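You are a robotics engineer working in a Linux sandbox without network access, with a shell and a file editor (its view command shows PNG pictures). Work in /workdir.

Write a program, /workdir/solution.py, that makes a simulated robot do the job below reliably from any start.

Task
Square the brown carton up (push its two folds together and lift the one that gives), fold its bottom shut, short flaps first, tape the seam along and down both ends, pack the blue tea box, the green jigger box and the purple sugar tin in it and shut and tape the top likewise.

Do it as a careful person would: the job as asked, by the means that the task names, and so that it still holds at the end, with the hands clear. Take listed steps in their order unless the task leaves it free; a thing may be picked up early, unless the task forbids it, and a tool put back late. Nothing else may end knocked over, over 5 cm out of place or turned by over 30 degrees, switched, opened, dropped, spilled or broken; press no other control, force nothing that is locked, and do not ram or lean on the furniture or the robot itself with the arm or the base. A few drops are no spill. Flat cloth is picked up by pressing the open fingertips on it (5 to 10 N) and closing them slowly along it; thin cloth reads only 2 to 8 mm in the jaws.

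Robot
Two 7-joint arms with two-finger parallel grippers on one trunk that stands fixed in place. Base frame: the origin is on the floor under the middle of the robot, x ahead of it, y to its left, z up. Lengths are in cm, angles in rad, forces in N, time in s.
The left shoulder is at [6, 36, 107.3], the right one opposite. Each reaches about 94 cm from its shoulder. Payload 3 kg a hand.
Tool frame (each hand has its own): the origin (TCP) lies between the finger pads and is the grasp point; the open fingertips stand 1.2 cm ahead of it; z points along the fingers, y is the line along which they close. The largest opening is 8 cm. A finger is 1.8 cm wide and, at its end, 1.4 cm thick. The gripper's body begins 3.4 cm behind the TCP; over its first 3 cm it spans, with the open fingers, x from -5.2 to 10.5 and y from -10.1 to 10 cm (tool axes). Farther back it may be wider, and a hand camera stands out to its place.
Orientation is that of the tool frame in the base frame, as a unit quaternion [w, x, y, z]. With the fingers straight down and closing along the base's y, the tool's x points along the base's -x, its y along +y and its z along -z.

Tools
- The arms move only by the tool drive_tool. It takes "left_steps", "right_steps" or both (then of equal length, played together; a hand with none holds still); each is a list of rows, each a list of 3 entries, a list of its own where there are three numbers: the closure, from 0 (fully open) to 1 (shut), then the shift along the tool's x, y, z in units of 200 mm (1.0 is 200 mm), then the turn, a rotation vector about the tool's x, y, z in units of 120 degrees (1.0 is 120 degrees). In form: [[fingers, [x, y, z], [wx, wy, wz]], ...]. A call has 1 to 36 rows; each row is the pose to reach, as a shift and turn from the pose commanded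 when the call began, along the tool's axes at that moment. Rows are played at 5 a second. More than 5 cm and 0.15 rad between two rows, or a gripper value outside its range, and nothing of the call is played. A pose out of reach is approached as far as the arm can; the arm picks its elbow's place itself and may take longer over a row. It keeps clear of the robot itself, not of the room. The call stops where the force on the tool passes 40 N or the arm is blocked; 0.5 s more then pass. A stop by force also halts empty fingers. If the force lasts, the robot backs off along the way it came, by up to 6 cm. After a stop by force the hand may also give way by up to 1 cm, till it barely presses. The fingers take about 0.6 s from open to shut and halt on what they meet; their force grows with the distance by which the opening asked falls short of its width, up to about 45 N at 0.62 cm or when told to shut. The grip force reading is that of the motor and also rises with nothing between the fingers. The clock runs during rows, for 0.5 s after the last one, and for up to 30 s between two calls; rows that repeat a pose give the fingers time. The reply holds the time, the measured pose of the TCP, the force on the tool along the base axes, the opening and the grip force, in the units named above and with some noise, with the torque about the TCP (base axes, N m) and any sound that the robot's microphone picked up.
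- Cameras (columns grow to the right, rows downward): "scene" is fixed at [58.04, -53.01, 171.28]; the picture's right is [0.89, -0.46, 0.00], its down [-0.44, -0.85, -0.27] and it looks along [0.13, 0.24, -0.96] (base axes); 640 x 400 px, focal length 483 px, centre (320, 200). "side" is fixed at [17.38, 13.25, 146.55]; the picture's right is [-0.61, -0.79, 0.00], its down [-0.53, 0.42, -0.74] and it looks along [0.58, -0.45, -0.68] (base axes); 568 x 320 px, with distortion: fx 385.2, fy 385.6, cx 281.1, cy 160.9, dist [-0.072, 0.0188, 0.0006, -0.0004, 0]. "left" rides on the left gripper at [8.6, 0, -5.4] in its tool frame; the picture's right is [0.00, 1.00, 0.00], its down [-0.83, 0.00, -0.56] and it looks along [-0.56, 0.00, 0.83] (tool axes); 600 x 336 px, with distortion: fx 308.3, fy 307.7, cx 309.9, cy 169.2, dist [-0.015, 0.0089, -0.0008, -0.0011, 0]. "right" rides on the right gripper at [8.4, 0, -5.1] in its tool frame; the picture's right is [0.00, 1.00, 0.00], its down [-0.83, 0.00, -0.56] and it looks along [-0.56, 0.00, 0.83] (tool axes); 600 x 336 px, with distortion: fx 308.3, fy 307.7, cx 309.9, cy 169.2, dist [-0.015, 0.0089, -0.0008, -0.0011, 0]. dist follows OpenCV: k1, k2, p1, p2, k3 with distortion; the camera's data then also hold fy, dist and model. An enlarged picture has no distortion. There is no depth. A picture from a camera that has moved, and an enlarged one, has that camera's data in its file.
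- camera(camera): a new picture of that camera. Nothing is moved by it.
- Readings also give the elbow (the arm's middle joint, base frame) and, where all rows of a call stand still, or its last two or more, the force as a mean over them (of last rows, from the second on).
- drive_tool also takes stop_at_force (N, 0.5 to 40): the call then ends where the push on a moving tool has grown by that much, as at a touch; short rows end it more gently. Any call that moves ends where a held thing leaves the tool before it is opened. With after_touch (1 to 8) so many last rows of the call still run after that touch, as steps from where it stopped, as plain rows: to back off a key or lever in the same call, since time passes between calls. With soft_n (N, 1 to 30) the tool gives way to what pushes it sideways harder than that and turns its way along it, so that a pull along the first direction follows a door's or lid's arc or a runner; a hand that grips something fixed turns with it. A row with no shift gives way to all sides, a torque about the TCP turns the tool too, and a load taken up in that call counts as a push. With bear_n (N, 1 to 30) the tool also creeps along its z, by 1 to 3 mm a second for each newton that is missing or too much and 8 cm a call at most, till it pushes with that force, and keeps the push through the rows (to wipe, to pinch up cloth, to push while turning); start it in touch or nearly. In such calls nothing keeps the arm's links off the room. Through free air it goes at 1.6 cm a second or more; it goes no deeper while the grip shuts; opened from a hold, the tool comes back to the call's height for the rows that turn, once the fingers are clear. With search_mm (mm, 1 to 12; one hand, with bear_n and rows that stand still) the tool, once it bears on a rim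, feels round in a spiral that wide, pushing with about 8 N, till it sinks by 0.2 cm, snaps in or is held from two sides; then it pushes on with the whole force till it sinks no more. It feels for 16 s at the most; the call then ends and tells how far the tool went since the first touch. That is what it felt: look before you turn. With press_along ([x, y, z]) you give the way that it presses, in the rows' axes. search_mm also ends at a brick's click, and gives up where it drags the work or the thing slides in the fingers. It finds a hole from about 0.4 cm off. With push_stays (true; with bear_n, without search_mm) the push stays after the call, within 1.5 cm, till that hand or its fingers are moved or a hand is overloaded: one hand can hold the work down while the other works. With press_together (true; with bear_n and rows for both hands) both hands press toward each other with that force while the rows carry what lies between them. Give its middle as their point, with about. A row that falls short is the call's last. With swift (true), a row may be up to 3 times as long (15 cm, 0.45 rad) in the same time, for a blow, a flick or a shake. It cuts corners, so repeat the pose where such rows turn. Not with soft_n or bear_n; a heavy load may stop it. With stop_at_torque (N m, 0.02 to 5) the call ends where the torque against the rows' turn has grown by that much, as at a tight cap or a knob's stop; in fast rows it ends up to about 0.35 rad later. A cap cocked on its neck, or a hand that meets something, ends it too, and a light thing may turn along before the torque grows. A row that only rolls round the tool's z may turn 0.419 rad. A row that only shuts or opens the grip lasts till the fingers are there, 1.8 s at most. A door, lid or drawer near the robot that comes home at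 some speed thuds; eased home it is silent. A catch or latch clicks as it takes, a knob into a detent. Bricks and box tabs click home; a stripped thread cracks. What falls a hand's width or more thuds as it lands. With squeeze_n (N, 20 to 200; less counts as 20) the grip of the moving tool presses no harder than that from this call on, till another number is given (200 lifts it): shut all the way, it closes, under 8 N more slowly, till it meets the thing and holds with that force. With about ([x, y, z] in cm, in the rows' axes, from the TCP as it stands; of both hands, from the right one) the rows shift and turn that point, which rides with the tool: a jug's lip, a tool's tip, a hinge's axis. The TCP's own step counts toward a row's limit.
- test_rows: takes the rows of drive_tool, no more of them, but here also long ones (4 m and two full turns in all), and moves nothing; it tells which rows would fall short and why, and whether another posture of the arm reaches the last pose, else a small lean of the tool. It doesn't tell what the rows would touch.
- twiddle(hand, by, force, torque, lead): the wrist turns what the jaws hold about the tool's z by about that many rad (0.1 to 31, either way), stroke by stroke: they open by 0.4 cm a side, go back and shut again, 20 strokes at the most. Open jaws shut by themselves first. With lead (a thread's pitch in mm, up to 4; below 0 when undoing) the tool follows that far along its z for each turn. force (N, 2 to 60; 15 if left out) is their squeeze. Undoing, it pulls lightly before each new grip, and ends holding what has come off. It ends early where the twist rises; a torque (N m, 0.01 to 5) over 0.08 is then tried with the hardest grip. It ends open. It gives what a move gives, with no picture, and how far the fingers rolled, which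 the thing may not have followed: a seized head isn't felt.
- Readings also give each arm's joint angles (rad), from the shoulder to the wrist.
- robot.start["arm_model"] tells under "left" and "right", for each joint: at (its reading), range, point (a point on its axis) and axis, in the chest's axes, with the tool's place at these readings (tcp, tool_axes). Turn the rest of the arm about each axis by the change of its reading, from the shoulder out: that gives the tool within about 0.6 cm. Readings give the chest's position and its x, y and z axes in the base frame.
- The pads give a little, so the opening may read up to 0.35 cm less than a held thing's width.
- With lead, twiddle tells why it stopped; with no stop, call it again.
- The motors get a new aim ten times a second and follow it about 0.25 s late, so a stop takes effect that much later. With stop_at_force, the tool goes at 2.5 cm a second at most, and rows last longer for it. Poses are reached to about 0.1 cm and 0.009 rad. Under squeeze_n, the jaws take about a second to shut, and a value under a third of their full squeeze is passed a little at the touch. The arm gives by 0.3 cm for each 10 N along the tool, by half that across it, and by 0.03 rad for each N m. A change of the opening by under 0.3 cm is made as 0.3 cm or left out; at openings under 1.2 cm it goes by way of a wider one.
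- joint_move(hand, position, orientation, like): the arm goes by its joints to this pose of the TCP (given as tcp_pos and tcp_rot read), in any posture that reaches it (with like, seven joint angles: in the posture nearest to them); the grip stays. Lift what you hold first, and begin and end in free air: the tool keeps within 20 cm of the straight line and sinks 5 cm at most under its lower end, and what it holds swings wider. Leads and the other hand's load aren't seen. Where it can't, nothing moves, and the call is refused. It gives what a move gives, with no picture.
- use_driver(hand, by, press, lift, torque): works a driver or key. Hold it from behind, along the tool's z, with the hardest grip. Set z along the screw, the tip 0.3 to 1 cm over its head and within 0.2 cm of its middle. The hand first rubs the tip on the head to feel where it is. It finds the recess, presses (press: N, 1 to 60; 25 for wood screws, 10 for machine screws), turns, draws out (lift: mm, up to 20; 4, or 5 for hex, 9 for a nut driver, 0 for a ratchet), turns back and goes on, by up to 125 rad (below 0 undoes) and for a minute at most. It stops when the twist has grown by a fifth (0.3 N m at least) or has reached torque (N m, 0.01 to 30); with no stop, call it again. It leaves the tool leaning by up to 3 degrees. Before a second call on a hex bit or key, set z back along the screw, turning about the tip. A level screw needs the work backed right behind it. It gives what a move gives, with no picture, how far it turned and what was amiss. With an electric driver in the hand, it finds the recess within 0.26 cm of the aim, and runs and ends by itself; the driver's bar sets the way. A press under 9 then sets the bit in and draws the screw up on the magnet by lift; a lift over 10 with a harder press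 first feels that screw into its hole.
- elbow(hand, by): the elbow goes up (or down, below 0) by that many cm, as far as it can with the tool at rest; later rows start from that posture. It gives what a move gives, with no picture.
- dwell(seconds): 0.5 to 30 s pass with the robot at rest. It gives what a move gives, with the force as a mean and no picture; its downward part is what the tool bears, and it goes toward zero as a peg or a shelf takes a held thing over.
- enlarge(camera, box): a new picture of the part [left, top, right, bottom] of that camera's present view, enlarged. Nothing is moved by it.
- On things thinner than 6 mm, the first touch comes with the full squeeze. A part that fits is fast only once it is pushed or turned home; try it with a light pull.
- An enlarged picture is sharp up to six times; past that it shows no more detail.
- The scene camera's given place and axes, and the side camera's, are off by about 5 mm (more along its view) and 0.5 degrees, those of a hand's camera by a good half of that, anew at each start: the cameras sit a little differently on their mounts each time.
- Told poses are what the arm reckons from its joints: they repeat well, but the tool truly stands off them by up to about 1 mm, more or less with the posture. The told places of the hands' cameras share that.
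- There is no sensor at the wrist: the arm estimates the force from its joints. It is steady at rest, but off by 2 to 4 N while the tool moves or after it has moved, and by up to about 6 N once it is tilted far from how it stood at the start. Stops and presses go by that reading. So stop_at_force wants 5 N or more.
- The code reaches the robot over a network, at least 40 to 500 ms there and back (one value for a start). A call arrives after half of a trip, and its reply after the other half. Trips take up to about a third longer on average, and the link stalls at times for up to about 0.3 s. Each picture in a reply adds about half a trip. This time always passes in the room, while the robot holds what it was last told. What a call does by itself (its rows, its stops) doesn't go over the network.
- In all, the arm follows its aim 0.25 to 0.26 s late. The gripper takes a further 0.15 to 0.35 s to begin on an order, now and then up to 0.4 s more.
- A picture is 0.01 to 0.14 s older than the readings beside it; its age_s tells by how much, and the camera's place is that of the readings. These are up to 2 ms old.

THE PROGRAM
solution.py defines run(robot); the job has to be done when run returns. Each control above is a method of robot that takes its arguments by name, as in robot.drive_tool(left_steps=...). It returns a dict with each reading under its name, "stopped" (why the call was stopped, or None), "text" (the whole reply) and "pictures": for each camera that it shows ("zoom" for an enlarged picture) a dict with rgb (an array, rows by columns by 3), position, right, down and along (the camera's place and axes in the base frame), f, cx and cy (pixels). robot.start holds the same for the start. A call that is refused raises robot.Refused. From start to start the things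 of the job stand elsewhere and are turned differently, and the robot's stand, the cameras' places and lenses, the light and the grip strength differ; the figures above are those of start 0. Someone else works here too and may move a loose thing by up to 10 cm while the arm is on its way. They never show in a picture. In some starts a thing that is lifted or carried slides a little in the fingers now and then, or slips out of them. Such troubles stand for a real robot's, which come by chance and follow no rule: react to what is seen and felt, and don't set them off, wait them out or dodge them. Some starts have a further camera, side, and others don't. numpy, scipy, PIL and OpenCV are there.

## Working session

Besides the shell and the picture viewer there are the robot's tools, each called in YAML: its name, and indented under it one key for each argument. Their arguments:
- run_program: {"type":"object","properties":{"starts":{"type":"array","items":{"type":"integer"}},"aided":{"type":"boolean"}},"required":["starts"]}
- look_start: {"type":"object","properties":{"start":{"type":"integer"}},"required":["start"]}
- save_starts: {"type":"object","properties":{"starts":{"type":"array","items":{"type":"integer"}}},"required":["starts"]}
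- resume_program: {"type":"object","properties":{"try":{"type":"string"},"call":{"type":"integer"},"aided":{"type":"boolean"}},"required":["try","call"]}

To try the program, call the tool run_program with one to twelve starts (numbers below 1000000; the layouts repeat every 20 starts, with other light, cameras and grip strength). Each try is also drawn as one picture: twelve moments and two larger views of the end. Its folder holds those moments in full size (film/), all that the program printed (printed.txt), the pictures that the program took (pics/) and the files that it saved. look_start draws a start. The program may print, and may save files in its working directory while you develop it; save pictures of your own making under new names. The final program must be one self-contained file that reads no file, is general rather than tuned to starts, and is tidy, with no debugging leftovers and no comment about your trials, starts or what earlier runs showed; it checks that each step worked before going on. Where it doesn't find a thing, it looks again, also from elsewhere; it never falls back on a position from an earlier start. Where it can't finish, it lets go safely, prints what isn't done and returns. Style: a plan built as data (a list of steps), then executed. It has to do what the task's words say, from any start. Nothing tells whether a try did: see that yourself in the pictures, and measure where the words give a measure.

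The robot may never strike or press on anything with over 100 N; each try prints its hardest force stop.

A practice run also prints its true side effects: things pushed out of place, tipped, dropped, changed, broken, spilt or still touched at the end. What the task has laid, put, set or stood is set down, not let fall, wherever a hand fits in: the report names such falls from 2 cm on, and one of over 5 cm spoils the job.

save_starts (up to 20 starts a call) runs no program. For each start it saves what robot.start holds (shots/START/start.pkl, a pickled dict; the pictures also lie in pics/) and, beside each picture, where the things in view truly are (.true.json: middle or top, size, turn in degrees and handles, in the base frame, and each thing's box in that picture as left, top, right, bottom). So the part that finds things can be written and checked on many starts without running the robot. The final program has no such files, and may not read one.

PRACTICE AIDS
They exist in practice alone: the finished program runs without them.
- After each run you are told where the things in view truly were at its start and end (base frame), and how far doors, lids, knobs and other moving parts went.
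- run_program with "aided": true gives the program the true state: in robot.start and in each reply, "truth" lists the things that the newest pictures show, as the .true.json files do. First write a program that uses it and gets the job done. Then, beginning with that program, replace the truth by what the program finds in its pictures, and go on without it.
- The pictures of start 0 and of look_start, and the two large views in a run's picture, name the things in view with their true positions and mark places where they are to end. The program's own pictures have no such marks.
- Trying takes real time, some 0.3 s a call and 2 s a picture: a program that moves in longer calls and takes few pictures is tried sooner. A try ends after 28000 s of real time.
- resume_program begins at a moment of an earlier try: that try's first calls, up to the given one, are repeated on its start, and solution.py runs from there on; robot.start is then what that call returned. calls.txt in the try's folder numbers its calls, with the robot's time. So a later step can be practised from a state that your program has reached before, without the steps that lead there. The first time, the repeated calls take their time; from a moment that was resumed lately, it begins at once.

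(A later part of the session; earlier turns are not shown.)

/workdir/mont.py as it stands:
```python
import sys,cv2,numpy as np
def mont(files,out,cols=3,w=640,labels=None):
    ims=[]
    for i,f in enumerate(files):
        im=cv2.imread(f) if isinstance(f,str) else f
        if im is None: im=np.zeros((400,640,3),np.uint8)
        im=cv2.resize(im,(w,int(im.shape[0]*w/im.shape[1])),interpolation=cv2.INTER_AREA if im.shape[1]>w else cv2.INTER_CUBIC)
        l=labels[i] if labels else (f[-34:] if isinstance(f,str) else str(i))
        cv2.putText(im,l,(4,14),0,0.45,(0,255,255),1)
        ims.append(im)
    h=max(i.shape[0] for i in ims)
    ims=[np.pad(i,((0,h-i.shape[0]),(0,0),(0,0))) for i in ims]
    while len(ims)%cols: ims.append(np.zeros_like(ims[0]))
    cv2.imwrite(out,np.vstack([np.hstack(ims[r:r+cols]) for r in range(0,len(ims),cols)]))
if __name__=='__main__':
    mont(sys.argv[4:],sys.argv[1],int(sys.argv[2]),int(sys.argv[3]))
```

```bash
cd /workdir; sed -n 1,400p prog/d_job.py
```

```text
# ---------------------------------------------------------------- poses of the hands

def clasp(side, middle, across, half, gap, roll):
    """One of two hands whose fingertips press opposite walls, rolled about the line between them."""
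    slope = 13 * cosd(roll)
    out = half + gap + TIP * cosd(slope) + TIP_HALF * abs(sind(slope))
    return (middle + side * across * out + rot(across, -roll) @ Z * TIP * sind(slope),
            facing(side, across, slope, 1, roll))


class Flaps:
    """A pair of opposite flaps, one for each hand. Their angle is 0 when upright and 90 when shut."""

    def __init__(self, carton, top, pair):
        self.span, depth, self.length = FLAPS[pair]
        self.middle = carton.at(z=top - depth)
        self.across = carton.ex if pair == 'short' else -carton.ey

    def axes(self, side, angle):
        """The hinge, the way along the flap and the normal of its outer face."""
        out = side * self.across
        return self.middle + out * self.span, Z * cosd(angle) - out * sind(angle), Z * sind(angle) + out * cosd(angle)

    def on_face(self, side, angle, radius, slope, gap=0.0, camera=-1, face=1):
        """Fingertips on the outer face (or the inner one, -1), this far from the hinge."""
        hinge, along, normal = self.axes(side, angle)
        R = facing(side, self.across, slope, camera)
        corner = vec(TIP_HALF * np.clip(-6 * face * (R[:, 0] @ normal), -1, 1), 0, TIP)
        return hinge + along * radius + face * normal * (BOARD / 2 + gap) - R @ corner, R

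    def on_edge(self, side, angle, slope, gap=0.0):
        """The sides of the fingers against the flap's end."""
        hinge, along, normal = self.axes(side, angle)
        R = facing(side, self.across, slope, -1)
        return hinge + along * self.length + normal * BOARD / 2 + R[:, 0] * (TIP_HALF + gap), R


def clearance(points, blocks):
    """How far the points keep from things (place, size) that stand on the table."""
    gaps = [np.inf]
    for place, size in blocks:
        d = points - place.at(z=size[2] / 2)
        beyond = np.abs(np.column_stack([d @ place.ex, d @ place.ey, d[:, 2]])) - np.array(size) / 2
        gaps.append((np.linalg.norm(np.maximum(beyond, 0), axis=1) + np.minimum(beyond.max(axis=1), 0)).min())
    return min(gaps)


class Grasp:
    """A way of holding one of the things. Turn is the hand's yaw against the thing's, back its offset from the middle."""

    BODY = np.array([(x, y, -3.4) for x in (-3.2, 0, 3.2) for y in np.linspace(-10, 10, 11)]
                    + [(x, y, -3.4) for x in (-5.2, 6.7, 10.5) for y in (-2.1, 0, 2.1)])

    def __init__(self, name, hand, turn, pitch=0, roll=0, back=0.0, depth=2.2, skew=0):
        self.name, self.hand, self.turn, self.skew = name, hand, turn, skew
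        self.pitch, self.roll, self.back, self.depth = pitch, roll, back, depth
        self.width = SIZES[name][1]
        self.opening = 8.0 if skew or roll else min(8.0, self.width + 2.4)
        self.closure = 1 - self.opening / 8

    def pose(self, place, held=False):
        """The hand's pose; once held, the thing has lined up with the pads."""
        yaw = place.yaw + self.turn
        p = place.at(z=SIZES[self.name][2] - self.depth + TIP * cosd(self.pitch) + 0.02 * abs(self.roll)) - heading(yaw) * self.back
        if held:
            return p, upright(yaw, self.pitch)
        return p - heading(yaw + 90) * 0.047 * self.roll, upright(yaw + self.skew, self.pitch, self.roll)

    def clear(self, place, blocks, held=False):
        """Whether the open hand keeps off the table and the other things."""
        p, R = self.pose(place, held)
        fingers = np.array([(x, side * (self.opening / 2 + out), z) for x in (-TIP_HALF, TIP_HALF) for side in (-1, 1)
                            for out, z in ((0, TIP), (TIP_THICK, TIP), (2.0, -1.0), (2.6, -3.4))])
        body = p + self.BODY @ R.T
        points = np.vstack([body, p + fingers @ R.T])
        return (points[:, 2].min() > TABLE + 0.3 and clearance(points, blocks) > 0.4
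                and clearance(body, [(place, SIZES[self.name])]) > 0.3)


def moving_grasps(name):
    """Ways to take a thing wherever it stands, the plainest first."""
    round_thing = name == TIN
    ways = itertools.product(HANDS, range(0, 360, 20 if round_thing else 180), (0,) if round_thing else (0, -11, 11, -22, 22),
                             (0, -10, 10, -20, 20, -30, 30, 40, 48), (0, -9, 9, -17, 17), (0, 1) if round_thing else (0, -2, 2, 3))
    ways = [way for way in ways if not (round_thing and way[5] and way[3] < 30)]

    def awkwardness(way):
        hand, _, skew, pitch, roll, back = way
        return 45 * (hand == 'right') + 2 * abs(skew) + abs(pitch) + 2.5 * abs(roll) + 8 * abs(back)
    return (Grasp(name, hand, turn, pitch, roll, back, skew=skew)
            for hand, turn, skew, pitch, roll, back in sorted(ways, key=awkwardness))


def packing_grasps(name):
    """Shallow grasps, so that the thing reaches far down into the carton; a box hangs with one end low."""
    if name == TIN:
        return (Grasp(name, 'left', turn, pitch, depth=0.95) for pitch in (0, 8) for turn in range(180, 540, 20))
    return (Grasp(name, 'left', turn, 15, back=2.3, depth=1.2) for turn in (0, 180))


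# ---------------------------------------------------------------- the job

class Bench:
    """Where the work is done: as near to the robot as the table's edge allows."""

    def __init__(self, edge):
        self.edge, x = edge, max(66.5, edge + 9)
        y = np.interp(x, (66.5, 72), (-9, -2))
        self.flat = Place(x, y - 4, -85)          # the flat carton's lower long wall, ex toward the fold that gives
        self.taping = Place(x, min(y, -6), -20)   # the standing carton, ex along its seam
        self.packing = Place(max(66.5, edge + 5), -9, -20)
        first = max(60, edge + 3.5)
        self.shelf = [Place(x, y, yaw) for y in (25, 22)
                      for xs in (np.linspace(first, min(first + 20, 84.5), 3), np.arange(first, 86, 1.5))
                      for yaw in (90, 270) for x in xs]
        self.relay = [Place(x + dx, y, yaw) for y in (0, 4, -4, 8, -8, 12) for dx in (0, -3, 3, 6) for yaw in range(0, 360, 45)]


UPRIGHT, SPLAYED, SQUARE, SHUT = (0, 0), (-82, -82), (84, 84), (90, 90)


class Job:
    """The steps of the job. Each begins and ends with the hands off the work, and raises Trouble if it fails."""

    def __init__(self, robot):
        self.rig = Rig(robot)
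        self.sight = Sight(self.rig)
        self.failures = (Trouble, robot.Refused)
        self.bench = self.carton = self.gun = self.gun_home = self.held = None
        self.form, self.items, self.gun_tilt = FLAT, {}, 0

    @property
    def top(self):
        return self.form.top

    # ---- looking

    def survey(self):
        sight = self.sight
        self.rig.rest()
        sight.edge = sight.search('table\'s edge', sight.table_edge)
        self.bench = Bench(sight.edge)
        self.items = {name: sight.item(sight.pictures, name) or sight.search(name, sight.item, name) for name in SIZES}
        self.carton = sight.flat(sight.pictures) or sight.search('flat carton', sight.flat)

    def close_in(self, approach, place, cm, degrees, what, finder, *arguments):
        """Brings the hands up to a thing and looks again from there, since it may have been moved meanwhile."""
        for _ in range(6):
            approach(place)
            seen = finder(self.sight.look(), *arguments, place)
            if seen and seen.near(place, cm, degrees):
                return seen
            place = seen or self.sight.search(what, finder, *arguments, place)
        raise Trouble('the %s does not stay where it is seen' % what)

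    def close_in_on_carton(self, approach, cm=1.2, degrees=5):
        def to(place):
            self.carton = place
            approach()
        self.carton = self.close_in(to, self.carton, cm, degrees, 'carton', self.sight.carton, self.form)

    def confirm(self, complaint, form, place=None):
        """Checks that the carton has come to this form and place."""
        sight, place = self.sight, place or self.carton
        seen = sight.carton(sight.look(), form, place)
        if type(form) is not type(self.form) or isinstance(form, Lying) or form.top != self.top:
            others = [self.form.shape(sight.carton(sight.pictures, self.form, self.carton) or self.carton)]
        else:
            old = self.form
            others = [form._replace(**{pair: angles}).shape(seen or place) for pair in FLAPS
                      for angles in zip(*[(getattr(form, pair)[0], getattr(old, pair)[0]), (getattr(old, pair)[1], getattr(form, pair)[1])])
                      if angles != getattr(form, pair)]
        need(all(sight.prefers(sight.pictures, form.shape(seen or place), other) > -0.5 for other in others), complaint)
        self.form, self.carton = form, seen or place
        self.carton = seen or sight.search('carton', sight.carton, form, place)

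    # ---- the three things

    def blocks(self, but):
        """All that stands on the table, but one thing."""
        if self.form == FLAT:
            carton = [(self.carton.shifted(SHORT_PANEL / 2), (32, 23.4, 1.2))]
        else:
            carton = [(self.carton, (31.5, 13, 11.5)), (self.carton, (19, 27, 11.5))]
        return carton + [(place, SIZES[name]) for name, place in self.items.items() if name != but]

    def choose(self, grasps, place, held=False):
        for grasp in grasps:
            arm, (p, R) = self.rig.arm[grasp.hand], grasp.pose(place, held)
            if (arm.spare(p, R) > 0.5 and grasp.clear(place, self.blocks(grasp.name), held)
                    and arm.posture(p, R) is not None):
                return grasp
        return None

    def hover(self, hand, p, R, closure, height, over):
        """Brings a hand above a pose, by a way that clears whatever is lower than `over`."""
        rig = self.rig
        now, turned = rig.aim[hand]
        if np.linalg.norm((p - now)[:2]) > 3 or np.linalg.norm(rotvec_of(turned.T @ R)) > 0.3:
            rig.rise([hand], over)
            rig.travel({hand: rig.above(hand, p, R, over)}, closure)
        rig.go(hand, p + Z * height, R, closure)

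    def take(self, name, grasps, over=16):
        rig, chosen = self.rig, []

        def approach(place):
            self.items[name] = place
            grasp = self.choose(itertools.chain(chosen, grasps(name)), place)
            need(grasp, 'no hand can get at the %s' % name)
            chosen[:] = [grasp]
            rig.rest([h for h in HANDS if h != grasp.hand])
            self.hover(grasp.hand, *grasp.pose(place), grasp.closure, 5.5, over)
        self.items[name] = self.close_in(approach, self.items[name], 1.0, 8, name, self.sight.item, name)
        grasp = chosen[0]
        p, R = grasp.pose(self.items[name])
        with rig.retracing():
            rig.go(grasp.hand, p + Z * 4, R)
            need(rig.go(grasp.hand, p, step=1.0, stop_at_force=9), 'the fingers met something on the way down')
        rig.jaws(grasp.hand, 1, squeeze_n=20)
        self.held = grasp
        self.check_hold()
        rig.shift(grasp.hand, Z * 3)
        self.check_hold()
        return grasp

    def check_hold(self):
        grasp = self.held
        if not 3.3 < self.rig.width(grasp.hand) < 6.8:
            self.held = None
            self.rig.jaws(grasp.hand, 0)
            raise Trouble('the %s is not in the fingers' % grasp.name)

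    def set_down(self, place):
        rig, grasp = self.rig, self.held
        p, R = grasp.pose(place, held=True)
        self.hover(grasp.hand, p, R, None, 2.2, 10)
        self.check_hold()
        rig.go(grasp.hand, p - Z * 0.5, step=0.25, stop_at_force=7)
        rig.jaws(grasp.hand, grasp.closure)
        self.held, self.items[grasp.name] = None, place
        rig.rise([grasp.hand], 12)

    def free_spot(self, grasp):
        """Where the held thing can be set down: on the left for good, or by the right hand for the left one."""
        name = grasp.name
        length, width, _ = SIZES[name]
        for spot in (self.bench.shelf if grasp.hand == 'left' else []) + self.bench.relay:
            spot = spot.shifted(turn=-grasp.turn)
            outline = np.array([spot.at(x * length, y * width, 1) for x in np.linspace(-0.5, 0.5, 5) for y in (-0.5, 0, 0.5)])
            if (clearance(outline, self.blocks(name)) > 3.5 and self.choose([grasp], spot, held=True)
                    and self.choose(packing_grasps(name), spot)):
                return spot
        return self.items[name]

    def aside(self, name):
        place = self.items[name]
        return place.c[1] > 20 and self.choose(packing_grasps(name), place) is not None

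    def see_items(self):
        sight = self.sight
        self.rig.rest()
        sight.look()
        self.items = {name: sight.item(sight.pictures, name, place) or sight.search(name, sight.item, name, place)
                      for name, place in self.items.items()}

    def make_room(self):
        """Sets the three things aside, in a row on the left; what only the right hand reaches is handed on."""
        for _ in range(10):
            if all(map(self.aside, self.items)):
                self.see_items()
            waiting = [name for name in self.items if not self.aside(name)]
            if not waiting:
                return
            ways = [self.choose(moving_grasps(name), self.items[name]) for name in waiting]
            ways = sorted(filter(None, ways), key=lambda g: (g.hand, -self.items[g.name].c[1]))
            need(ways, 'no hand can get at the %s' % waiting[0])
            self.set_down(self.free_spot(self.take(ways[0].name, moving_grasps)))
        raise Trouble('the things are still in the way')

    # ---- the flat carton

    def drag(self):
        """Slides the flat carton toward its place under the fingertips: one hand fetches it, two turn it."""
        rig, goal = self.rig, self.bench.flat.shifted(SHORT_PANEL / 2)
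        far = self.carton.shifted(SHORT_PANEL / 2).distance(goal) > 4
        hands, spread = (('right',), 0) if far else (HANDS, 9)
        turn = 0 if far else np.clip(wrap(goal.yaw - self.carton.yaw), -50, 50)

        def pose(hand, share, height):
            out = SIDE[hand] * heading(-90 + turn * (share - 0.5))
            p = self.carton.shifted(SHORT_PANEL / 2).toward(goal, share).at(z=TIP + height) + out * spread
            return rig.within_reach(hand, p, upright(bearing(out), 0 if far else -12))

        def approach():
            rig.rest([h for h in HANDS if h not in hands])
            rig.rise(hands, 14)
            rig.travel({h: pose(h, 0, 12) for h in hands}, 0.5)
            rig.play({h: [pose(h, 0, 4)] for h in hands})
        self.close_in_on_carton(approach, 2, 8)
        rig.play({h: [pose(h, 0, 1.9)] for h in hands}, step=1.0)
        free = rig.forces()
        rig.play({h: [pose(h, 0, 0.65)] for h in hands}, step=0.25)
        sunk = rig.bear(hands, -Z, free, 9)
        rig.play({h: [pose(h, k, 0.65 - sunk[h]) for k in np.linspace(0, 1, 16)] for h in hands}, step=1.5)
        rig.rise(hands, 20)
        expected = Place(*goal.c[:2], self.carton.yaw + turn).shifted(-SHORT_PANEL / 2)
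        self.carton = self.sight.search('flat carton', self.sight.flat, expected)

    def lay_out(self):
        for _ in range(9):
            if self.carton.near(self.bench.flat, 2.5, 7):
                return
            self.drag()
        raise Trouble('the flat carton does not follow the fingers')

    def fold_pose(self, side, opened, press=0.0, lift=0.0, lean=None, roll=None):
        """A hand at one fold of the carton, whose walls are opened by this angle while it rolls on its lower edge."""
        if roll is None:
            level = bearing((LONG_PANEL + SHORT_PANEL * cosd(opened), SHORT_PANEL * sind(opened)))
            roll = level * np.interp(opened, (12, 50), (0, 1)) + np.interp(opened, (100, 148), (0, 15))
        if side < 0:
            x, z = LONG_PANEL * (0.5 - cosd(roll)), LONG_PANEL * sind(roll)
            lean = np.interp(opened, (30, 110, 148), (0, 28, 39)) if lean is None else lean
        else:
            x, z = LONG_PANEL / 2 + SHORT_PANEL * cosd(opened - roll), SHORT_PANEL * sind(opened - roll)
            lean = np.interp(opened, (30, 110), (0, 10))
        R = rot(self.carton.ey, side * lean) @ frame(-Z, side * self.carton.ex)
        below = np.interp(opened, (15, 50), (0.27 if side < 0 else 0.65, 0.8))
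        touch = vec(-TIP_HALF - BOARD * min(1, opened / 50), 0, TIP - below)
        return self.carton.at(x - side * press, 0, BOARD + z + lift) - R @ touch, R

    def squeeze(self, free):
        return np.mean([self.rig.push(h, -SIDE[h] * self.carton.ex, free) for h in HANDS])

    def square_up(self):
        """Pushes the two folds together, lifts the one that gives and folds the walls on till they stay square."""
        rig = self.rig

        def approach():
            self.lay_out()
            rig.rise(HANDS, 14)
            rig.travel({h: self.fold_pose(SIDE[h], 2, -1.3, 13) for h in HANDS}, 0.35)
            rig.both(self.fold_pose, [(2, -1.3, 4)])
        approach()
        self.close_in_on_carton(approach)
        with rig.retracing():
            rig.both(self.fold_pose, [(2, -1.3, 2), (2, -1.3, 1.5)], step=1.0)
            free = rig.forces()
            rig.both(self.fold_pose, [(2, -1.3)], step=0.25)
            need(all(rig.push(h, -Z, free) < 8 for h in HANDS), 'a hand came down on the carton')
            press = 1.0
            for _ in range(4):
                rig.both(self.fold_pose, [(2, press)], step=0.25)
                lack = 33 - self.squeeze(free)
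                if abs(lack) < 1.5:
                    break
                press += min(0.6, 0.038 * lack)
            need(lack < 10, 'the folds are not between the fingers')
            rig.both(self.fold_pose, [(a, np.interp(a, (6, 15, 30), (press, 0.9, 0.3))) for a in (*range(3, 13), *range(14, 31, 2))])
            need(self.squeeze(free) < 18, 'the fold did not give')
            rig.both(self.fold_pose, [(a, np.interp(a, (30, 45), (0.3, 0))) for a in (*range(33, 133, 3), 134, 136)])
        rig.wait(12)
        rig.both(self.fold_pose, (132, 128, 124, 120))
        rig.both(self.fold_pose, [(120 - 24 * k, 0, 0, np.interp(k, (0, 0.5, 1), (31, 40, 35)), 47.7 - 41.7 * k)
                                  for k in np.linspace(0.1, 1, 10)])
        rig.play({h: [(rig.aim[h][0] + SIDE[h] * self.carton.ex * (3 - SIDE[h]),)] for h in HANDS}, step=0.4)
        rig.play({h: [(rig.aim[h][0] * (1, 1, 0) + SIDE[h] * self.carton.ex * 3 + Z * (TABLE + 25),)] for h in HANDS})
        self.confirm('the carton has not opened', TUBE)

    # ---- the squared carton

    def grip_walls(self, pose, across):
        """Closes both hands, standing 1 cm off, on the walls."""
        rig = self.rig
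        free = rig.forces()
        rig.both(pose, [-0.45], step=0.25)
        need(np.mean([rig.push(h, -SIDE[h] * across, free) for h in HANDS]) > 3, 'the carton is not between the hands')

    def stand_up(self):
        """Lifts the tube between the fingertips and stands it with the bottom flaps up."""
        rig, goal = self.rig, Place(*self.bench.taping.c[:2], self.bench.flat.yaw)

        def pose(side, gap, turned=0, height=HALF_WIDTH):
            place = self.carton.toward(goal, turned / 90)
            middle = place.at(z=height) + rot(place.ex, -turned) @ (1.2 * Z - 1.5 * place.ey)
            return clasp(side, middle, place.ex, HALF_LENGTH, gap, turned - 25)

        def approach():
            rig.rise(HANDS, 25)
            rig.travel({h: (self.carton.at(SIDE[h] * 19, 0, 25), facing(SIDE[h], self.carton.ex, 55, 1)) for h in HANDS}, 0.35)
            rig.both(pose, [(4, 0, 12), (3.5, 0, HALF_WIDTH)])
        self.close_in_on_carton(approach)
        with rig.retracing():
            rig.both(pose, [1.2], step=1.0)
            self.grip_walls(pose, self.carton.ex)
            rig.both(pose, [(-0.45, a, min(15, 10 + a / 6)) for a in range(0, 91, 6)] + [(-0.45, 90, 12.3)], step=2)
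        rig.both(pose, [(-0.45, 90, 11.7), (1, 90, 11.7)], step=0.25)
```

```bash
cd /workdir; sed -n 400,800p prog/d_job.py
```

```text
        rig.both(pose, [(-0.45, 90, 11.7), (1, 90, 11.7)], step=0.25)
        rig.both(pose, [(5, 90, 13)])
        rig.play({h: [(goal.at(SIDE[h] * 19, 0, 27), facing(SIDE[h], goal.ex, 40, 1))] for h in HANDS})
        self.confirm('the carton does not stand', Standing(BOTTOM_UP, UPRIGHT, UPRIGHT), goal)

    def flaps(self, pair):
        """The flaps as the hands work on them: those of the top a little off their middles, within easier reach."""
        nearer = (0, 0) if self.top != TOP_UP else (0, -3) if pair == 'short' else (-3.5, 0)
        return Flaps(self.carton.shifted(*nearer), self.top, pair)

    def fold_bottom_short_flaps(self):
        """Folds them well past square and holds them, so that they stay down under the long flaps."""
        rig = self.rig

        def pose(side, angle, gap=0):
            return self.flaps('short').on_face(side, angle, np.interp(angle, (30, 60, 90, 125, 140), (4, 3, 2, 1.7, 1.9)),
                                               np.interp(angle, (0, 90, 125, 150), (25, 35, 45, 50)), gap, camera=1)

        def away(hand):
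            return self.flaps('short').on_face(SIDE[hand], 0, 10, 40, 7, camera=1)

        def approach():
            rig.rise(HANDS, 27)
            rig.travel({h: away(h) for h in HANDS}, 0.35)
            rig.both(pose, [(0, 3)])
        self.close_in_on_carton(approach)
        with rig.retracing():
            rig.both(pose, [(0, 1.5)] + list(range(0, 151, 5)))
        rig.wait(15)
        rig.both(pose, range(140, 40, -10))
        rig.play({h: [away(h)] for h in HANDS})
        self.confirm('a short flap has not stayed down', self.form._replace(short=SQUARE))

    def turn_carton(self):
        """Turns the carton on the table by one of its long flaps, so that the tape gun can follow its seam."""
        rig, goal = self.rig, self.bench.taping

        def pose(share, lift):
            place = self.carton.toward(goal, share)
            return place.at(0, -FLAPS['long'][0], self.top + 4.9 + lift), upright(place.yaw)

        def approach():
            rig.rest(['left'])
            rig.rise(['right'], self.top + 13)
            rig.travel({'right': pose(0, 8)}, 0.5)
            rig.go('right', *pose(0, 4.5))
        self.close_in_on_carton(approach)
        with rig.retracing():
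            rig.go('right', *pose(0, 3.5))
            need(rig.go('right', *pose(0, 0), step=1.0, stop_at_force=9), 'the fingers met the flap\'s edge')
            rig.jaws('right', 1, 5, squeeze_n=20)
            need(0.1 < rig.width('right') < 0.8, 'the flap is not in the fingers')
            rig.play({'right': [pose(k, 0.1) for k in np.linspace(0, 1, 14)]})
        rig.jaws('right', 0.5, 4)
        rig.go('right', *pose(1, 8))
        self.carton = self.sight.search('carton', self.sight.carton, self.form, goal)
        need(self.carton.near(goal, 2.5, 7), 'the carton has not turned along')

    def come_down(self, pose, station, closure):
        """Brings both hands over the carton's flaps and then down to their first poses."""
        rig = self.rig

        def approach():
            rig.rise(HANDS, self.top + 11)
            rig.travel({h: rig.above(h, *pose(SIDE[h], *station), self.top + 11) for h in HANDS}, closure)
        self.close_in_on_carton(approach)
        rig.play({h: [rig.above(h, *pose(SIDE[h], *station), self.top + 9.5), pose(SIDE[h], *station)] for h in HANDS}, step=2.5)

    def draw_back(self):
        """Takes both hands up over the flaps and apart."""
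        rig = self.rig
        rig.rise(HANDS, self.top + 11)
        rig.play({h: [(rig.aim[h][0] - SIDE[h] * 9 * Y,)] for h in HANDS})

    def raise_flaps(self, pair, closure):
        """Pushes splayed flaps up by their ends; a push from below would lift the whole carton."""
        def pose(*station):
            return self.flaps(pair).on_edge(*station)
        self.come_down(pose, (-80, 90, 1.5), closure)
        self.rig.both(pose, [(a, np.interp(a, (-50, -10), (90, 75))) for a in range(-80, -9, 5)])

    def fold_top_short_flaps(self):
        rig = self.rig

        def pose(side, angle):
            return self.flaps('short').on_face(side, angle, np.interp(angle, (0, 45, 90, 140), (4.6, 4, 3, 2.8)), 72)
        self.raise_flaps('short', 0.7)
        with rig.retracing():
            rig.both(pose, range(0, 148, 7))
        rig.wait(15)
        rig.both(pose, range(140, 40, -10))
        self.draw_back()
        self.confirm('a short flap has not stayed down', self.form._replace(short=SQUARE))

    def fold_long_flaps(self):
        rig = self.rig

        def pose(side, angle, gap=0):
            return self.flaps('long').on_face(side, angle, np.interp(angle, (0, 45, 90), (5.3, 4.5, 3.1)),
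                                              np.interp(angle, (0, 60), (72, 50)), gap)
        if self.top == TOP_UP:
            self.raise_flaps('long', 0.1)
        else:
            self.come_down(pose, (0, 2), 0.1)
        free = rig.forces()
        with rig.retracing():
            for first in (0, 35, 70):
                rig.both(pose, range(first, min(first + 31, 96), 5))
                need(all(np.linalg.norm(rig.force(h) - free[h]) < 25 for h in HANDS), 'the long flaps are jammed')
        rig.wait(10)
        rig.both(pose, range(90, 20, -10))
        self.draw_back()
        self.confirm('a long flap has not stayed folded', self.form._replace(long=(35, 35) if self.top == TOP_UP else (53, 53)))

    def carry(self, goal, form, roll, along=0.0):
        """Lifts the carton between the fingertips, rolls it by this angle on the way, and sets it down."""
        rig = self.rig
        first, last = (5.85 if top == TOP_UP else 11.0 for top in (self.top, form.top))

        def pose(side, gap, share=0, height=first, rolled=None):
            place = self.carton.toward(goal, share)
            return clasp(side, place.at(along, 0, height), -place.ey, HALF_WIDTH, gap, roll * (share - 1) if rolled is None else rolled)

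        def over(place, hand, height, slope):
            return place.at(along, -SIDE[hand] * 16, height), facing(SIDE[hand], -place.ey, slope, 1)

        def approach():
            rig.rise(HANDS, self.top + 13)
            rig.travel({h: over(self.carton, h, self.top + 13, 60) for h in HANDS}, 0.35)
            rig.both(pose, [(8, 0, self.top + 7 - a / 45, -a) for a in range(0, roll + 1, 30)] + [4])
        self.close_in_on_carton(approach)
        with rig.retracing():
            rig.both(pose, [1.2], step=1.0)
            self.grip_walls(pose, -self.carton.ey)
            rig.both(pose, [(-0.45, k, 15.5 if roll else last + 0.4) for k in np.linspace(0, 1, 25)] + [(-0.45, 1, last + 0.65)], step=2)
        rig.both(pose, [(-0.45, 1, last), (1, 1, last)], step=0.25)
        rig.both(pose, [(5, 1, last + 2.2)])
        rig.play({h: [over(goal, h, form.top + 13, 50)] for h in HANDS})
        self.confirm('the carton does not stand as it should', form, goal)

    def turn_over(self):
        self.carry(self.bench.packing, Standing(TOP_UP, UPRIGHT, UPRIGHT), 180)

    def move_carton(self, purpose):
        goal = getattr(self.bench, purpose)
        if not self.carton.near(goal, 2.5, 6):
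            self.carry(goal, self.form, 0, -4)

    def splay_flaps(self, pair):
        """Bends two top flaps outward till they stay level, so that a hand can come down to the rim."""
        rig, length = self.rig, FLAPS[pair][2]

        def pose(side, angle, gap=0):
            slope = np.interp(angle, (0, 90), (84, 88) if pair == 'short' and side > 0 else (72, 85))
            radius = np.interp(angle, (0, 60, 90, 140), (length - 1.4, length - 2, 3.5, 3))
            return self.flaps(pair).on_face(side, -angle, radius, slope, gap, face=-1)
        self.come_down(pose, (0, 0.8), 0.7 if pair == 'short' else 0.5)
        with rig.retracing():
            rig.both(pose, range(0, 146, 5))
        rig.wait(10)
        rig.both(pose, range(135, 45, -10))
        self.draw_back()
        self.confirm('a %s flap has not stayed out' % pair, self.form._replace(**{pair: SPLAYED}))

    def packed(self, name):
        return self.sight.inside(self.sight.look(), name, self.carton) > 5

    def pack(self, name, enter, leave):
        """Lowers a thing into the carton at `enter` along the seam, and moves it on to `leave` to make room."""
        rig = self.rig
        rig.rest(['right'])
        if not self.packed(name):
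            self.items[name] = self.sight.search(name, self.sight.item, name, self.items[name])
            if not self.choose(packing_grasps(name), self.items[name]):
                self.set_down(self.free_spot(self.take(name, moving_grasps, self.top + 9)))
            self.lower_in(self.take(name, packing_grasps, self.top + 9), enter, leave)
            need(self.packed(name), 'the %s is not in the carton' % name)
        del self.items[name]

    def lower_in(self, grasp, enter, leave):
        rig = self.rig

        def pose(x, height):
            yaw = self.carton.yaw + (180 if grasp.name == TIN else 90)
            return self.carton.at(x, 0, height) - heading(yaw) * 0.8 * grasp.back, upright(yaw)

        def approach():
            rig.rise(['left'], self.top + 7)
            rig.travel({'left': pose(enter, self.top + 7)})
            self.check_hold()
        self.close_in_on_carton(approach)
        with rig.retracing():
            rig.go('left', *pose(enter, self.top + 3))
            rig.go('left', *pose(enter, self.top - 3.3), step=0.5, stop_at_force=7)
            low = rig.pose('left')[0][2] - TABLE + 0.15
            need(low < self.top - 2, 'the %s does not go into the carton' % grasp.name)
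        if leave != enter:
            rig.play({'left': [pose(enter, low), pose(leave + 0.4, low), pose(leave, low)]}, step=0.5)
        rig.jaws('left', 1 - (max(rig.width('left'), 4) + 0.8) / 8)
        self.held = None
        rig.rise(['left'], self.top + 9)

    # ---- the tape

    def gun_pose(self, point, where, axes):
        """The right hand's pose that brings a point of the gun to this place, with the gun's axes so."""
        return where + axes @ (GUN_GRASP - point), axes * (-1, 1, -1) @ rot(Y, self.gun_tilt)

    def gun_grasp(self, place):
        """From above, leaning a little where the reach demands it."""
        for self.gun_tilt in (0, -4, -8, -12):
            p, R = self.gun_pose(np.zeros(3), place.c, rot(Z, place.yaw))
            if self.rig.arm['right'].spare(p, R) > 1:
                break
        return p, R

    def roller(self, x, z, lean):
        """The right hand's pose with the roller at x along the seam and z over the shut flaps, the handle leaning ahead."""
        carton = self.carton
        axes = rot(carton.ey, -lean) @ np.column_stack([-Z, carton.ex, -carton.ey])
        return self.gun_pose(GUN_ROLLER, carton.at(x, 0, self.top + z), axes)

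    def gun_way(self, place):
        """The way of the held gun from the table to upright. Its nose stays down till the handle is steep:
        lifted level, it would twist in the fingers."""
        start, end = place.shifted(*GUN_NOSE[:2]), Place(max(66, self.bench.edge + 4), -54, -75)
        stations = [(start.toward(end, k), 68 * max(0, k - 0.25) / 0.75, 0.15) for k in np.linspace(0, 1, 21)]
        stations += [(end.shifted(turn=-10), 80, 5), (Place(end.c[0], -42, -110), 90, 21)]
        return [self.gun_pose(GUN_NOSE, nose.at(z=height), rot(Z, nose.yaw) @ rot(Y, pitch)) for nose, pitch, height in stations]

    def holds_gun(self):
        return self.held is None and self.rig.closure['right'] == 1 and self.rig.width('right') > 1.5

    def check_gun(self):
        need(self.holds_gun(), 'the tape gun is not in the fingers')

    def take_gun(self):
        if self.holds_gun():
            return
        rig, sight = self.rig, self.sight
        rig.rise(['right'], 30)
        rig.travel({'right': (sight.GUN_LOOKOUT, upright(180))}, 0.2)
        self.gun = self.close_in(lambda place: self.hover('right', *self.gun_grasp(place), 0.3, 6, 20),
                                 sight.search('tape gun', sight.gun, self.gun), 1.2, 7, 'tape gun', sight.gun)
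        self.gun_home = self.gun_home or self.gun
        p, R = self.gun_grasp(self.gun)
        with rig.retracing():
            rig.go('right', p + Z * 4.5, R)
            need(rig.go('right', p, step=1.0, stop_at_force=9), 'the fingers met the tape gun on the way down')
            rig.jaws('right', 1, 6, squeeze_n=200)
            need(abs(rig.width('right') - HANDLE_WIDTH) < 0.5, 'the handle is not between the fingers')
        rig.play({'right': self.gun_way(self.gun)}, step=2.5)
        self.check_gun()

    def lay_gun_down(self):
        rig, way = self.rig, self.gun_way(self.gun_home)[::-1]
        rig.play({'right': way[:2]}, step=2.5)
        rig.play({'right': way[2:4]}, step=0.7)
        rig.play({'right': way[4:]}, step=2.0)
        rig.jaws('right', 0.3)
        rig.rest()

    def put_gun_back(self):
        """Sees that the gun lies in its place, and puts it there if it does not."""
        for _ in range(3):
            self.gun = self.sight.search('tape gun', self.sight.gun, self.gun_home)
            if self.gun.near(self.gun_home, 3.5, 20):
                return
            self.take_gun()
            self.lay_gun_down()
        raise Trouble('the tape gun is not in its place')

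    def hold_down(self, x, y, R):
        """Presses the long flaps shut with the left hand, which also keeps the carton from sliding."""
        rig = self.rig
        rig.rise(['left'], self.top + 10)
        rig.travel({'left': (self.carton.at(x, y, self.top + 10), R)}, 0.2)
        rig.go('left', self.carton.at(x, y, self.top + 8))
        free = rig.forces()
        rig.play({'left': [(self.carton.at(x, y, self.top + 4),), (self.carton.at(x, y, self.top + 1.7), R, 0.5)]}, step=0.7)
        rig.go('left', self.carton.at(x, y, self.top + 0.7), step=0.2)
        rig.bear(['left'], -Z, free, 16)

    def roll(self, stations, step=0.5):
        self.rig.play({'right': [self.roller(*station) for station in stations]}, step=step)
        self.check_gun()

    def lay_tape(self):
        """Runs the tape up the far end, along the seam and down the near end, and cuts it.
        The arm gives, so the roller is aimed a little into the walls."""
        rig = self.rig

        def near_end():
            return rot(self.carton.ey, -12) @ upright(self.carton.yaw + 180)

        def approach():
            rig.rise(['left'], self.top + 10)
            rig.travel({'left': (self.carton.at(-7, 0, self.top + 10), near_end())}, 0.2)
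        self.close_in_on_carton(approach)
        carton = self.carton
        self.hold_down(-7, 0, near_end())
        self.roll([(16, 1, 5), (13.5, -4.3, 5)], 3)
        rig.sounds.clear()
        self.roll([(9.8, -4.3, 5), (9.8, -4.3, 5), (9.9, -0.6, 5), (10.8, 0.5, 5), (10.5, 1.6, 5), (9.7, 2.6, 5), (8.3, 2.6, 5)])
        free = rig.forces()
        self.roll([(8.3, 1.3, 5)], 0.25)
        z = 1.3 - rig.bear(['right'], -Z, free, 9, give=0.045, limit=1.5)['right']
        self.roll([(6, z, 5)])
        need(rig.heard('rip'), 'the tape did not take on the carton')
        rig.shift('left', Z * 5)
        rig.shift('left', Z * 3 + carton.ey * 20)
        self.roll([(0, z - 0.1, 25), (-8, z - 0.3, 45)], 0.6)
        self.hold_down(-1.5, 5, rot(carton.ex, -25) @ upright(carton.yaw - 90))
        self.roll([(-10, z, 50), (-12.2, z, 55), (-12.2, z - 2, 55), (-9.4, z - 2.4, 55), (-9.4, z - 6.2, 55)], 0.4)
        self.roll([(-13, z - 6.2, 55), (-21, z - 6.2, 35)], 0.6)
        need(rig.heard('snap'), 'the tape is not cut')
        self.form = self.form._replace(long=SHUT)
        rig.shift('left', Z * 6)
        rig.shift('left', Z * 5 + carton.ey * 20)
        self.roll([(-18, 0, 20), (-14, 6, 5)], 4)

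    def taped(self):
        return self.sight.search('seam', self.sight.taped, self.carton, self.top) > 0.85

    def tape_seam(self):
        if self.form.long == SHUT and self.taped():
            return
        self.take_gun()
        self.lay_tape()
        self.lay_gun_down()
        self.carton = self.sight.search('carton', self.sight.carton, self.form, self.carton)
        need(self.taped(), 'the seam is not all under tape')

    def clear_hands(self):
        self.rig.rest()

    def let_go(self):
        """Puts down what is held and takes the hands away."""
        rig = self.rig
        if self.held:
            rig.rise([self.held.hand], 10 if self.form == FLAT else self.top + 9)
            self.set_down(self.free_spot(self.held))
        if self.holds_gun():
            rig.rise(['left'], self.top + 10)
            rig.rest(['left'])
            rig.shift('right', Z * 2 + unit((rig.aim['right'][0] - self.carton.c) * (1, 1, 0)) * 2)
            rig.rise(['right'], self.top + 26)
            self.lay_gun_down()
        rig.rest()


PLAN = [
    ('find the carton and the things', Job.survey),
    ('set the things aside', Job.make_room),
    ('square the carton up', Job.square_up),
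    ('stand the carton bottom up', Job.stand_up),
    ('fold the bottom\'s short flaps', Job.fold_bottom_short_flaps),
    ('turn the bottom\'s seam ahead', Job.turn_carton),
    ('fold the bottom\'s long flaps', Job.fold_long_flaps),
    ('tape the bottom', Job.tape_seam),
    ('put the tape gun back', Job.put_gun_back),
    ('bring the carton within easy reach', Job.move_carton, 'packing'),
    ('turn the carton over', Job.turn_over),
    ('bend the top\'s long flaps out', Job.splay_flaps, 'long'),
    ('bend the top\'s short flaps out', Job.splay_flaps, 'short'),
    ('pack the blue tea box', Job.pack, BLUE, 3.3, 3.3),
    ('pack the green jigger box', Job.pack, GREEN, -2.7, 1.1),
    ('pack the purple sugar tin', Job.pack, TIN, -5.3, -5.3),
    ('fold the top\'s short flaps', Job.fold_top_short_flaps),
    ('fold the top\'s long flaps', Job.fold_long_flaps),
    ('move the carton well onto the table', Job.move_carton, 'taping'),
    ('tape the top', Job.tape_seam),
    ('put the tape gun back again', Job.put_gun_back),
    ('clear the hands', Job.clear_hands),
]
```

```bash
cd /workdir; cat build log.py pic.py; echo ----; cat runs/063_start11/sight.txt | cut -c1-220; echo ----; cat runs/063_start15/sight.txt | cut -c1-200 | head -90
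```

```text
#!/usr/bin/env python3
"""build [final] [last=N] [from=RUN:STEP] [inspect] [noretry]"""
import sys, json, glob, re
a = sys.argv[1:]; opt = dict(x.split('=') for x in a if '=' in x)
R = lambda n: open('/workdir/prog/%s.py' % n).read()
s = R('a_geom') + R('b_rig') + R('c_sight') + R('d_job') + R('e_run')
if 'final' in a:
    s = re.sub(r'\n *DEBUG\.append.*', '', s).replace('\n\nDEBUG = []\n', '')
else:
    state, first = None, 0
    if 'from' in opt:
        run, first = opt['from'].split(':'); first = int(first)
        d = glob.glob('/workdir/runs/%s*' % run)[0]
        state = [j for j in map(json.loads, open(d + '/states.txt')) if j['step'] == first][0]
        print('resume', d, 'call', state['call'])
    s += '\nINSPECT, RETRY = %r, %r' % ('inspect' in a, 'noretry' not in a)
    s += '\nSTATE = %r\nFIRST, LAST = %d, %d\n' % (state, first, int(opt.get('last', 99))) + R('z_dev')
open('/workdir/solution.py', 'w').write(s)
"""log.py RUN from to [q]"""
import sys, json, glob, numpy as np
d = glob.glob('/workdir/runs/%s*' % sys.argv[1])[0]
for j in map(json.loads, open(d + '/log.txt')):
    if int(sys.argv[2]) <= j['n'] <= int(sys.argv[3]):
        hs = [h for h in j['hands'] if h in sys.argv or not ('left' in sys.argv or 'right' in sys.argv)]
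        if hs: print(j['n'], '/'.join(j['where'][-3:]), *['| %s %s ' % (h[0], ' '.join('%.1f' % v for v in j[h + '_tcp_pos'])) + ('q ' + ' '.join('%.2f' % v for v in j[h + '_joint angles']) if 'q' in sys.argv else 'F %s w%.2f' % (' '.join('%.0f' % v for v in j[h + '_force']), j[h + '_width'])) for h in hs], j['heard'] or '', (j['stopped'] or '')[:50])
"""pic.py [cols=3] [w=600] RUN:CALL:cam ... : the picture of that camera taken last before or at that call"""
import sys, glob, os
from mont import mont
def find(spec):
    run, call, cam = spec.split(':'); d = glob.glob('/workdir/runs/%s*' % run)[0]
    calls = [int(l.split()[0]) for l in open(d + '/calls.txt') if l.split()[-1] in ('camera', 'enlarge') or ' camera' in l and 'refused' not in l]
    files = sorted(f for f in glob.glob(d + '/pics/*.png') if not os.path.basename(f).startswith('000'))
    files.sort(key=lambda f: int(os.path.basename(f).split('_')[0]))
    pairs = list(zip(calls[::-1], files[::-1]))
    return next(f for c, f in pairs if c <= int(call) and cam in f)
if __name__ == '__main__':
    opt = dict(a.split('=') for a in sys.argv[1:] if '=' in a); specs = [a for a in sys.argv[1:] if '=' not in a]
    mont([find(s) if ':' in s else s for s in specs], 'v/m.png', int(opt.get('cols', 3)), int(opt.get('w', 600)), [s[-22:] for s in specs])
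----
0 find the carton and the things (call 0, t=0)
  #5 table_edge  53.0 []    0.0s
  #5 item blue  (66.44, -1.41, 49.0 deg) [0.89 0.88 -0.35]    0.1s
  #5 item green (73.02, 16.87, 112.0 deg) [0.81 0.82 -0.40]    0.1s
  #5 item purpl (83.94, 6.56, 0.0 deg) [0.72 0.74 -0.33]    0.0s
  #5 flat  (68.70, -25.68, 47.2 deg) [0.95 0.98 -0.87]    0.1s
1 set the things aside (call 5, t=3)
  #11 item green (72.65, 17.05, 113.5 deg) [0.86 0.86 -0.45]    0.1s
  #28 item purpl (83.81, 6.25, 0.0 deg) [0.82 0.84 -0.31]    0.0s
  #45 item blue  (66.64, -1.42, 49.0 deg) [0.88 0.85 -0.40]    0.1s
  #61 item blue  (80.37, 25.00, 90.0 deg) [0.87 0.86 -0.32]    0.1s
  #61 item green (60.25, 25.00, 90.0 deg) [0.81 0.83 -0.45]    0.1s
  #61 item purpl (70.38, 25.00, 90.0 deg) [0.73 0.77 -0.36]    0.0s
2 square the carton up (call 61, t=85)
  #67 flat  (68.34, -26.03, 47.0 deg) [0.99 0.64 0.19]    0.1s
  #75 flat  (63.21, -24.10, 47.6 deg) [0.99 0.93 0.61]    0.1s
  #81 flat  (63.16, -23.95, 47.5 deg) [0.99 0.65 1.74]    0.2s
  #89 flat  (60.76, -19.28, -1.5 deg) [0.98 0.77 1.23]    0.2s
  #95 flat  (60.58, -19.09, -2.5 deg) [0.99 0.67 1.80]    0.2s
  #103 flat  (63.09, -14.56, -49.6 deg) [0.97 0.78 1.07]    0.2s
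  #110 flat  (62.99, -14.40, -50.9 deg) [0.98 0.63 -0.00]    0.2s
  #120 flat  (66.74, -12.98, -85.5 deg) [0.96 0.73 1.77]    0.2s
  #129 flat  (66.67, -13.74, -85.1 deg) [0.93 0.73 0.32]    0.1s
  #145 carton  (66.66, -15.12, -85.1 deg) [0.93 0.89]    0.1s
  #145 flat  None [0.64 0.77 0.00]    0.1s
  #145 prefers   [0.91 53391.16]    0.0s
3 stand the carton bottom up (call 145, t=208)
  #152 carton  (66.77, -15.24, -84.5 deg) [0.94 0.99]    0.1s
  #162 carton  (66.47, -9.00, -85.0 deg) [0.91 0.55]    0.1s
  #162 carton  None [0.46 0.93]    0.2s
  #162 prefers   [0.87 59587.48]    0.0s
4 fold the bottom's short flaps (call 162, t=235)
  #169 carton  (66.42, -9.01, -85.1 deg) [0.95 0.55]    0.1s
  #177 carton  (66.44, -9.16, -85.4 deg) [0.93 0.75]    0.1s
  #177 prefers   [0.98 6505.54]    0.0s
  #177 prefers   [0.98 5537.64]    0.0s
5 turn the bottom's seam ahead (call 177, t=272)
  #187 carton  (66.42, -9.01, -85.2 deg) [0.96 0.68]    0.1s
  #197 carton  (66.41, -9.05, -20.5 deg) [0.96 0.77]    0.1s
6 fold the bottom's long flaps (call 197, t=303)
  #203 carton  (67.50, -8.99, -20.5 deg) [0.93 0.62]    0.2s
  TROUBLE 207 Trouble('a move was stopped: stopped in row 6 (right hand): the force on the tool passed its limit at 49 N (the readings are from after the stop); the commanded pose is now the measured one') ['fold_long_fl
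  #214 carton  (67.46, -8.76, -22.1 deg) [0.91 0.61]    0.1s
  TROUBLE 217 Trouble('the long flaps are jammed') ['fold_long_flaps', 'need']
  #224 carton  (67.47, -8.66, -23.9 deg) [0.91 0.60]    0.2s
  TROUBLE 227 Trouble('the long flaps are jammed') ['fold_long_flaps', 'need']
----
0 find the carton and the things (call 0, t=0)
  #5 table_edge  62.5 []    0.0s
  #5 item blue  (77.01, -5.75, 111.0 deg) [0.76 0.80 -0.30]    0.1s
  #5 item green (88.07, -6.21, 101.0 deg) [0.57 0.70 -0.68]    0.1s
  #5 item purpl (80.94, 13.00, 0.0 deg) [0.71 0.72 -0.33]    0.0s
  #5 flat  (73.42, -23.43, -97.4 deg) [0.94 0.89 0.68]    0.1s
1 set the things aside (call 5, t=3)
  #11 item purpl (81.12, 13.81, 0.0 deg) [0.68 0.78 -0.40]    0.0s
  #28 item blue  (76.88, -6.46, 111.0 deg) [0.83 0.88 -0.32]    0.1s
  #46 item green (87.92, -5.54, 107.0 deg) [0.70 0.78 -0.49]    0.1s
  #67 item green (71.12, 0.38, 0.0 deg) [0.80 0.83 -0.47]    0.1s
  #83 item blue  (75.31, 24.88, 89.0 deg) [0.89 0.87 -0.36]    0.1s
  #83 item green (84.47, 24.63, 85.5 deg) [0.69 0.75 -0.48]    0.1s
  #83 item purpl (66.06, 24.62, 90.0 deg) [0.71 0.77 -0.40]    0.0s
2 square the carton up (call 83, t=174)
  #89 flat  (73.82, -24.03, -97.2 deg) [0.99 0.48 -0.01]    0.2s
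  #97 flat  (73.36, -7.32, -101.4 deg) [0.98 0.86 1.75]    0.2s
  #103 flat  (73.19, -7.67, -100.1 deg) [0.98 0.70 0.25]    0.2s
  #112 flat  (71.15, -6.05, -84.2 deg) [0.98 0.70 2.29]    0.2s
  #121 flat  (71.22, -6.76, -84.0 deg) [0.96 0.65 0.17]    0.1s
  #137 carton  (70.96, -8.80, -81.2 deg) [0.95 0.70]    0.2s
  #137 flat  (72.72, 4.24, -83.4 deg) [0.83 0.95 -0.29]    0.2s
  #137 prefers   [0.88 26131.55]    0.0s
3 stand the carton bottom up (call 137, t=286)
  #143 carton  (70.87, -8.60, -82.8 deg) [0.95 0.83]    0.1s
  #153 carton  (71.48, -5.75, -85.0 deg) [0.92 0.44]    0.1s
  #153 carton  None [0.53 0.76]    0.2s
  #153 prefers   [0.77 31616.48]    0.0s
4 fold the bottom's short flaps (call 153, t=320)
  #159 carton  (71.42, -5.76, -85.0 deg) [0.96 0.44]    0.1s
  #167 carton  (71.49, -5.75, -84.9 deg) [0.95 0.68]    0.1s
  #167 prefers   [0.98 5672.45]    0.0s
  #167 prefers   [0.98 5246.00]    0.0s
5 turn the bottom's seam ahead (call 167, t=360)
  #177 carton  (71.60, -6.59, -85.4 deg) [0.86 0.69]    0.5s
  #187 carton  None [-0.12 0.23]    0.7s
  #192 carton  None [0.24 0.65]    0.5s
  #198 carton  None [0.40 0.67]    0.4s
  #205 carton  None [0.68 0.14]    0.6s
  #210 carton  (71.47, -6.16, -20.8 deg) [0.93 0.66]    0.2s
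6 fold the bottom's long flaps (call 210, t=435)
  #216 carton  None [0.13 0.62]    0.8s
  #220 carton  None [0.14 0.61]    0.7s
  #225 carton  None [0.35 0.66]    0.4s
  #230 carton  None [0.52 0.66]    0.4s
  #237 carton  None [0.69 0.14]    0.6s
  #242 carton  (71.48, -6.24, -20.6 deg) [0.94 0.66]    0.1s
  #248 carton  None [0.08 0.63]    0.5s
  #252 carton  None [0.08 0.64]    0.5s
  #257 carton  None [0.35 0.66]    0.4s
  #262 carton  None [0.51 0.66]    0.3s
  #269 carton  None [0.72 0.13]    0.5s
  #274 carton  (71.40, -6.28, -20.6 deg) [0.94 0.66]    0.1s
  #280 carton  None [0.09 0.62]    0.5s
  #284 carton  None [0.07 0.65]    0.5s
  #290 carton  None [0.34 0.66]    0.4s
  #295 carton  None [0.50 0.66]    0.4s
  #302 carton  None [0.68 0.14]    0.5s
  #307 carton  (71.45, -6.31, -20.5 deg) [0.95 0.66]    0.1s
  #313 carton  None [0.08 0.65]    0.6s
  #317 carton  None [0.08 0.65]    0.5s
  #322 carton  None [0.33 0.66]    0.3s
  #327 carton  None [0.52 0.66]    0.4s
  #333 carton  None [0.69 0.13]    0.5s
  #338 carton  (71.44, -6.33, -20.5 deg) [0.95 0.66]    0.1s
  #344 carton  None [0.08 0.64]    0.5s
  #348 carton  None [0.08 0.64]    0.5s
  #353 carton  None [0.34 0.66]    0.3s
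  #358 carton  None [0.51 0.66]    0.3s
  #365 carton  None [0.68 0.14]    0.5s
  #370 carton  (71.44, -6.33, -20.5 deg) [0.95 0.66]    0.1s
  #376 carton  None [0.08 0.64]    0.5s
  #380 carton  None [0.08 0.64]    0.5s
  #385 carton  None [0.34 0.66]    0.3s
  #390 carton  None [0.51 0.66]    0.4s
  #397 carton  None [0.70 0.14]    0.5s
  #402 carton  (71.44, -6.33, -20.5 deg) [0.95 0.66]    0.1s
  TROUBLE 402 Trouble('the carton does not stay where it is seen') ['fold_long_flaps', 'come_down', 'close_in_on_carton', 'close_in']
  #409 carton  None [0.09 0.64]    0.5s
  #413 carton  None [0.08 0.65]    0.6s
  #418 carton  None [0.33 0.66]    0.3s
  #423 carton  None [0.50 0.67]    0.3s
  #430 carton  None [0.68 0.14]    0.5s
  #435 carton  (71.44, -6.33, -20.5 deg) [0.95 0.66]    0.1s
  #441 carton  None [0.08 0.64]    0.6s
  #445 carton  None [0.09 0.63]    0.5s
  #450 carton  None [0.35 0.66]    0.3s
  #455 carton  None [0.51 0.67]    0.4s
  #462 carton  None [0.68 0.14]    0.5s
  #467 carton  (71.44, -6.33, -20.5 deg) [0.95 0.66]    0.1s
```

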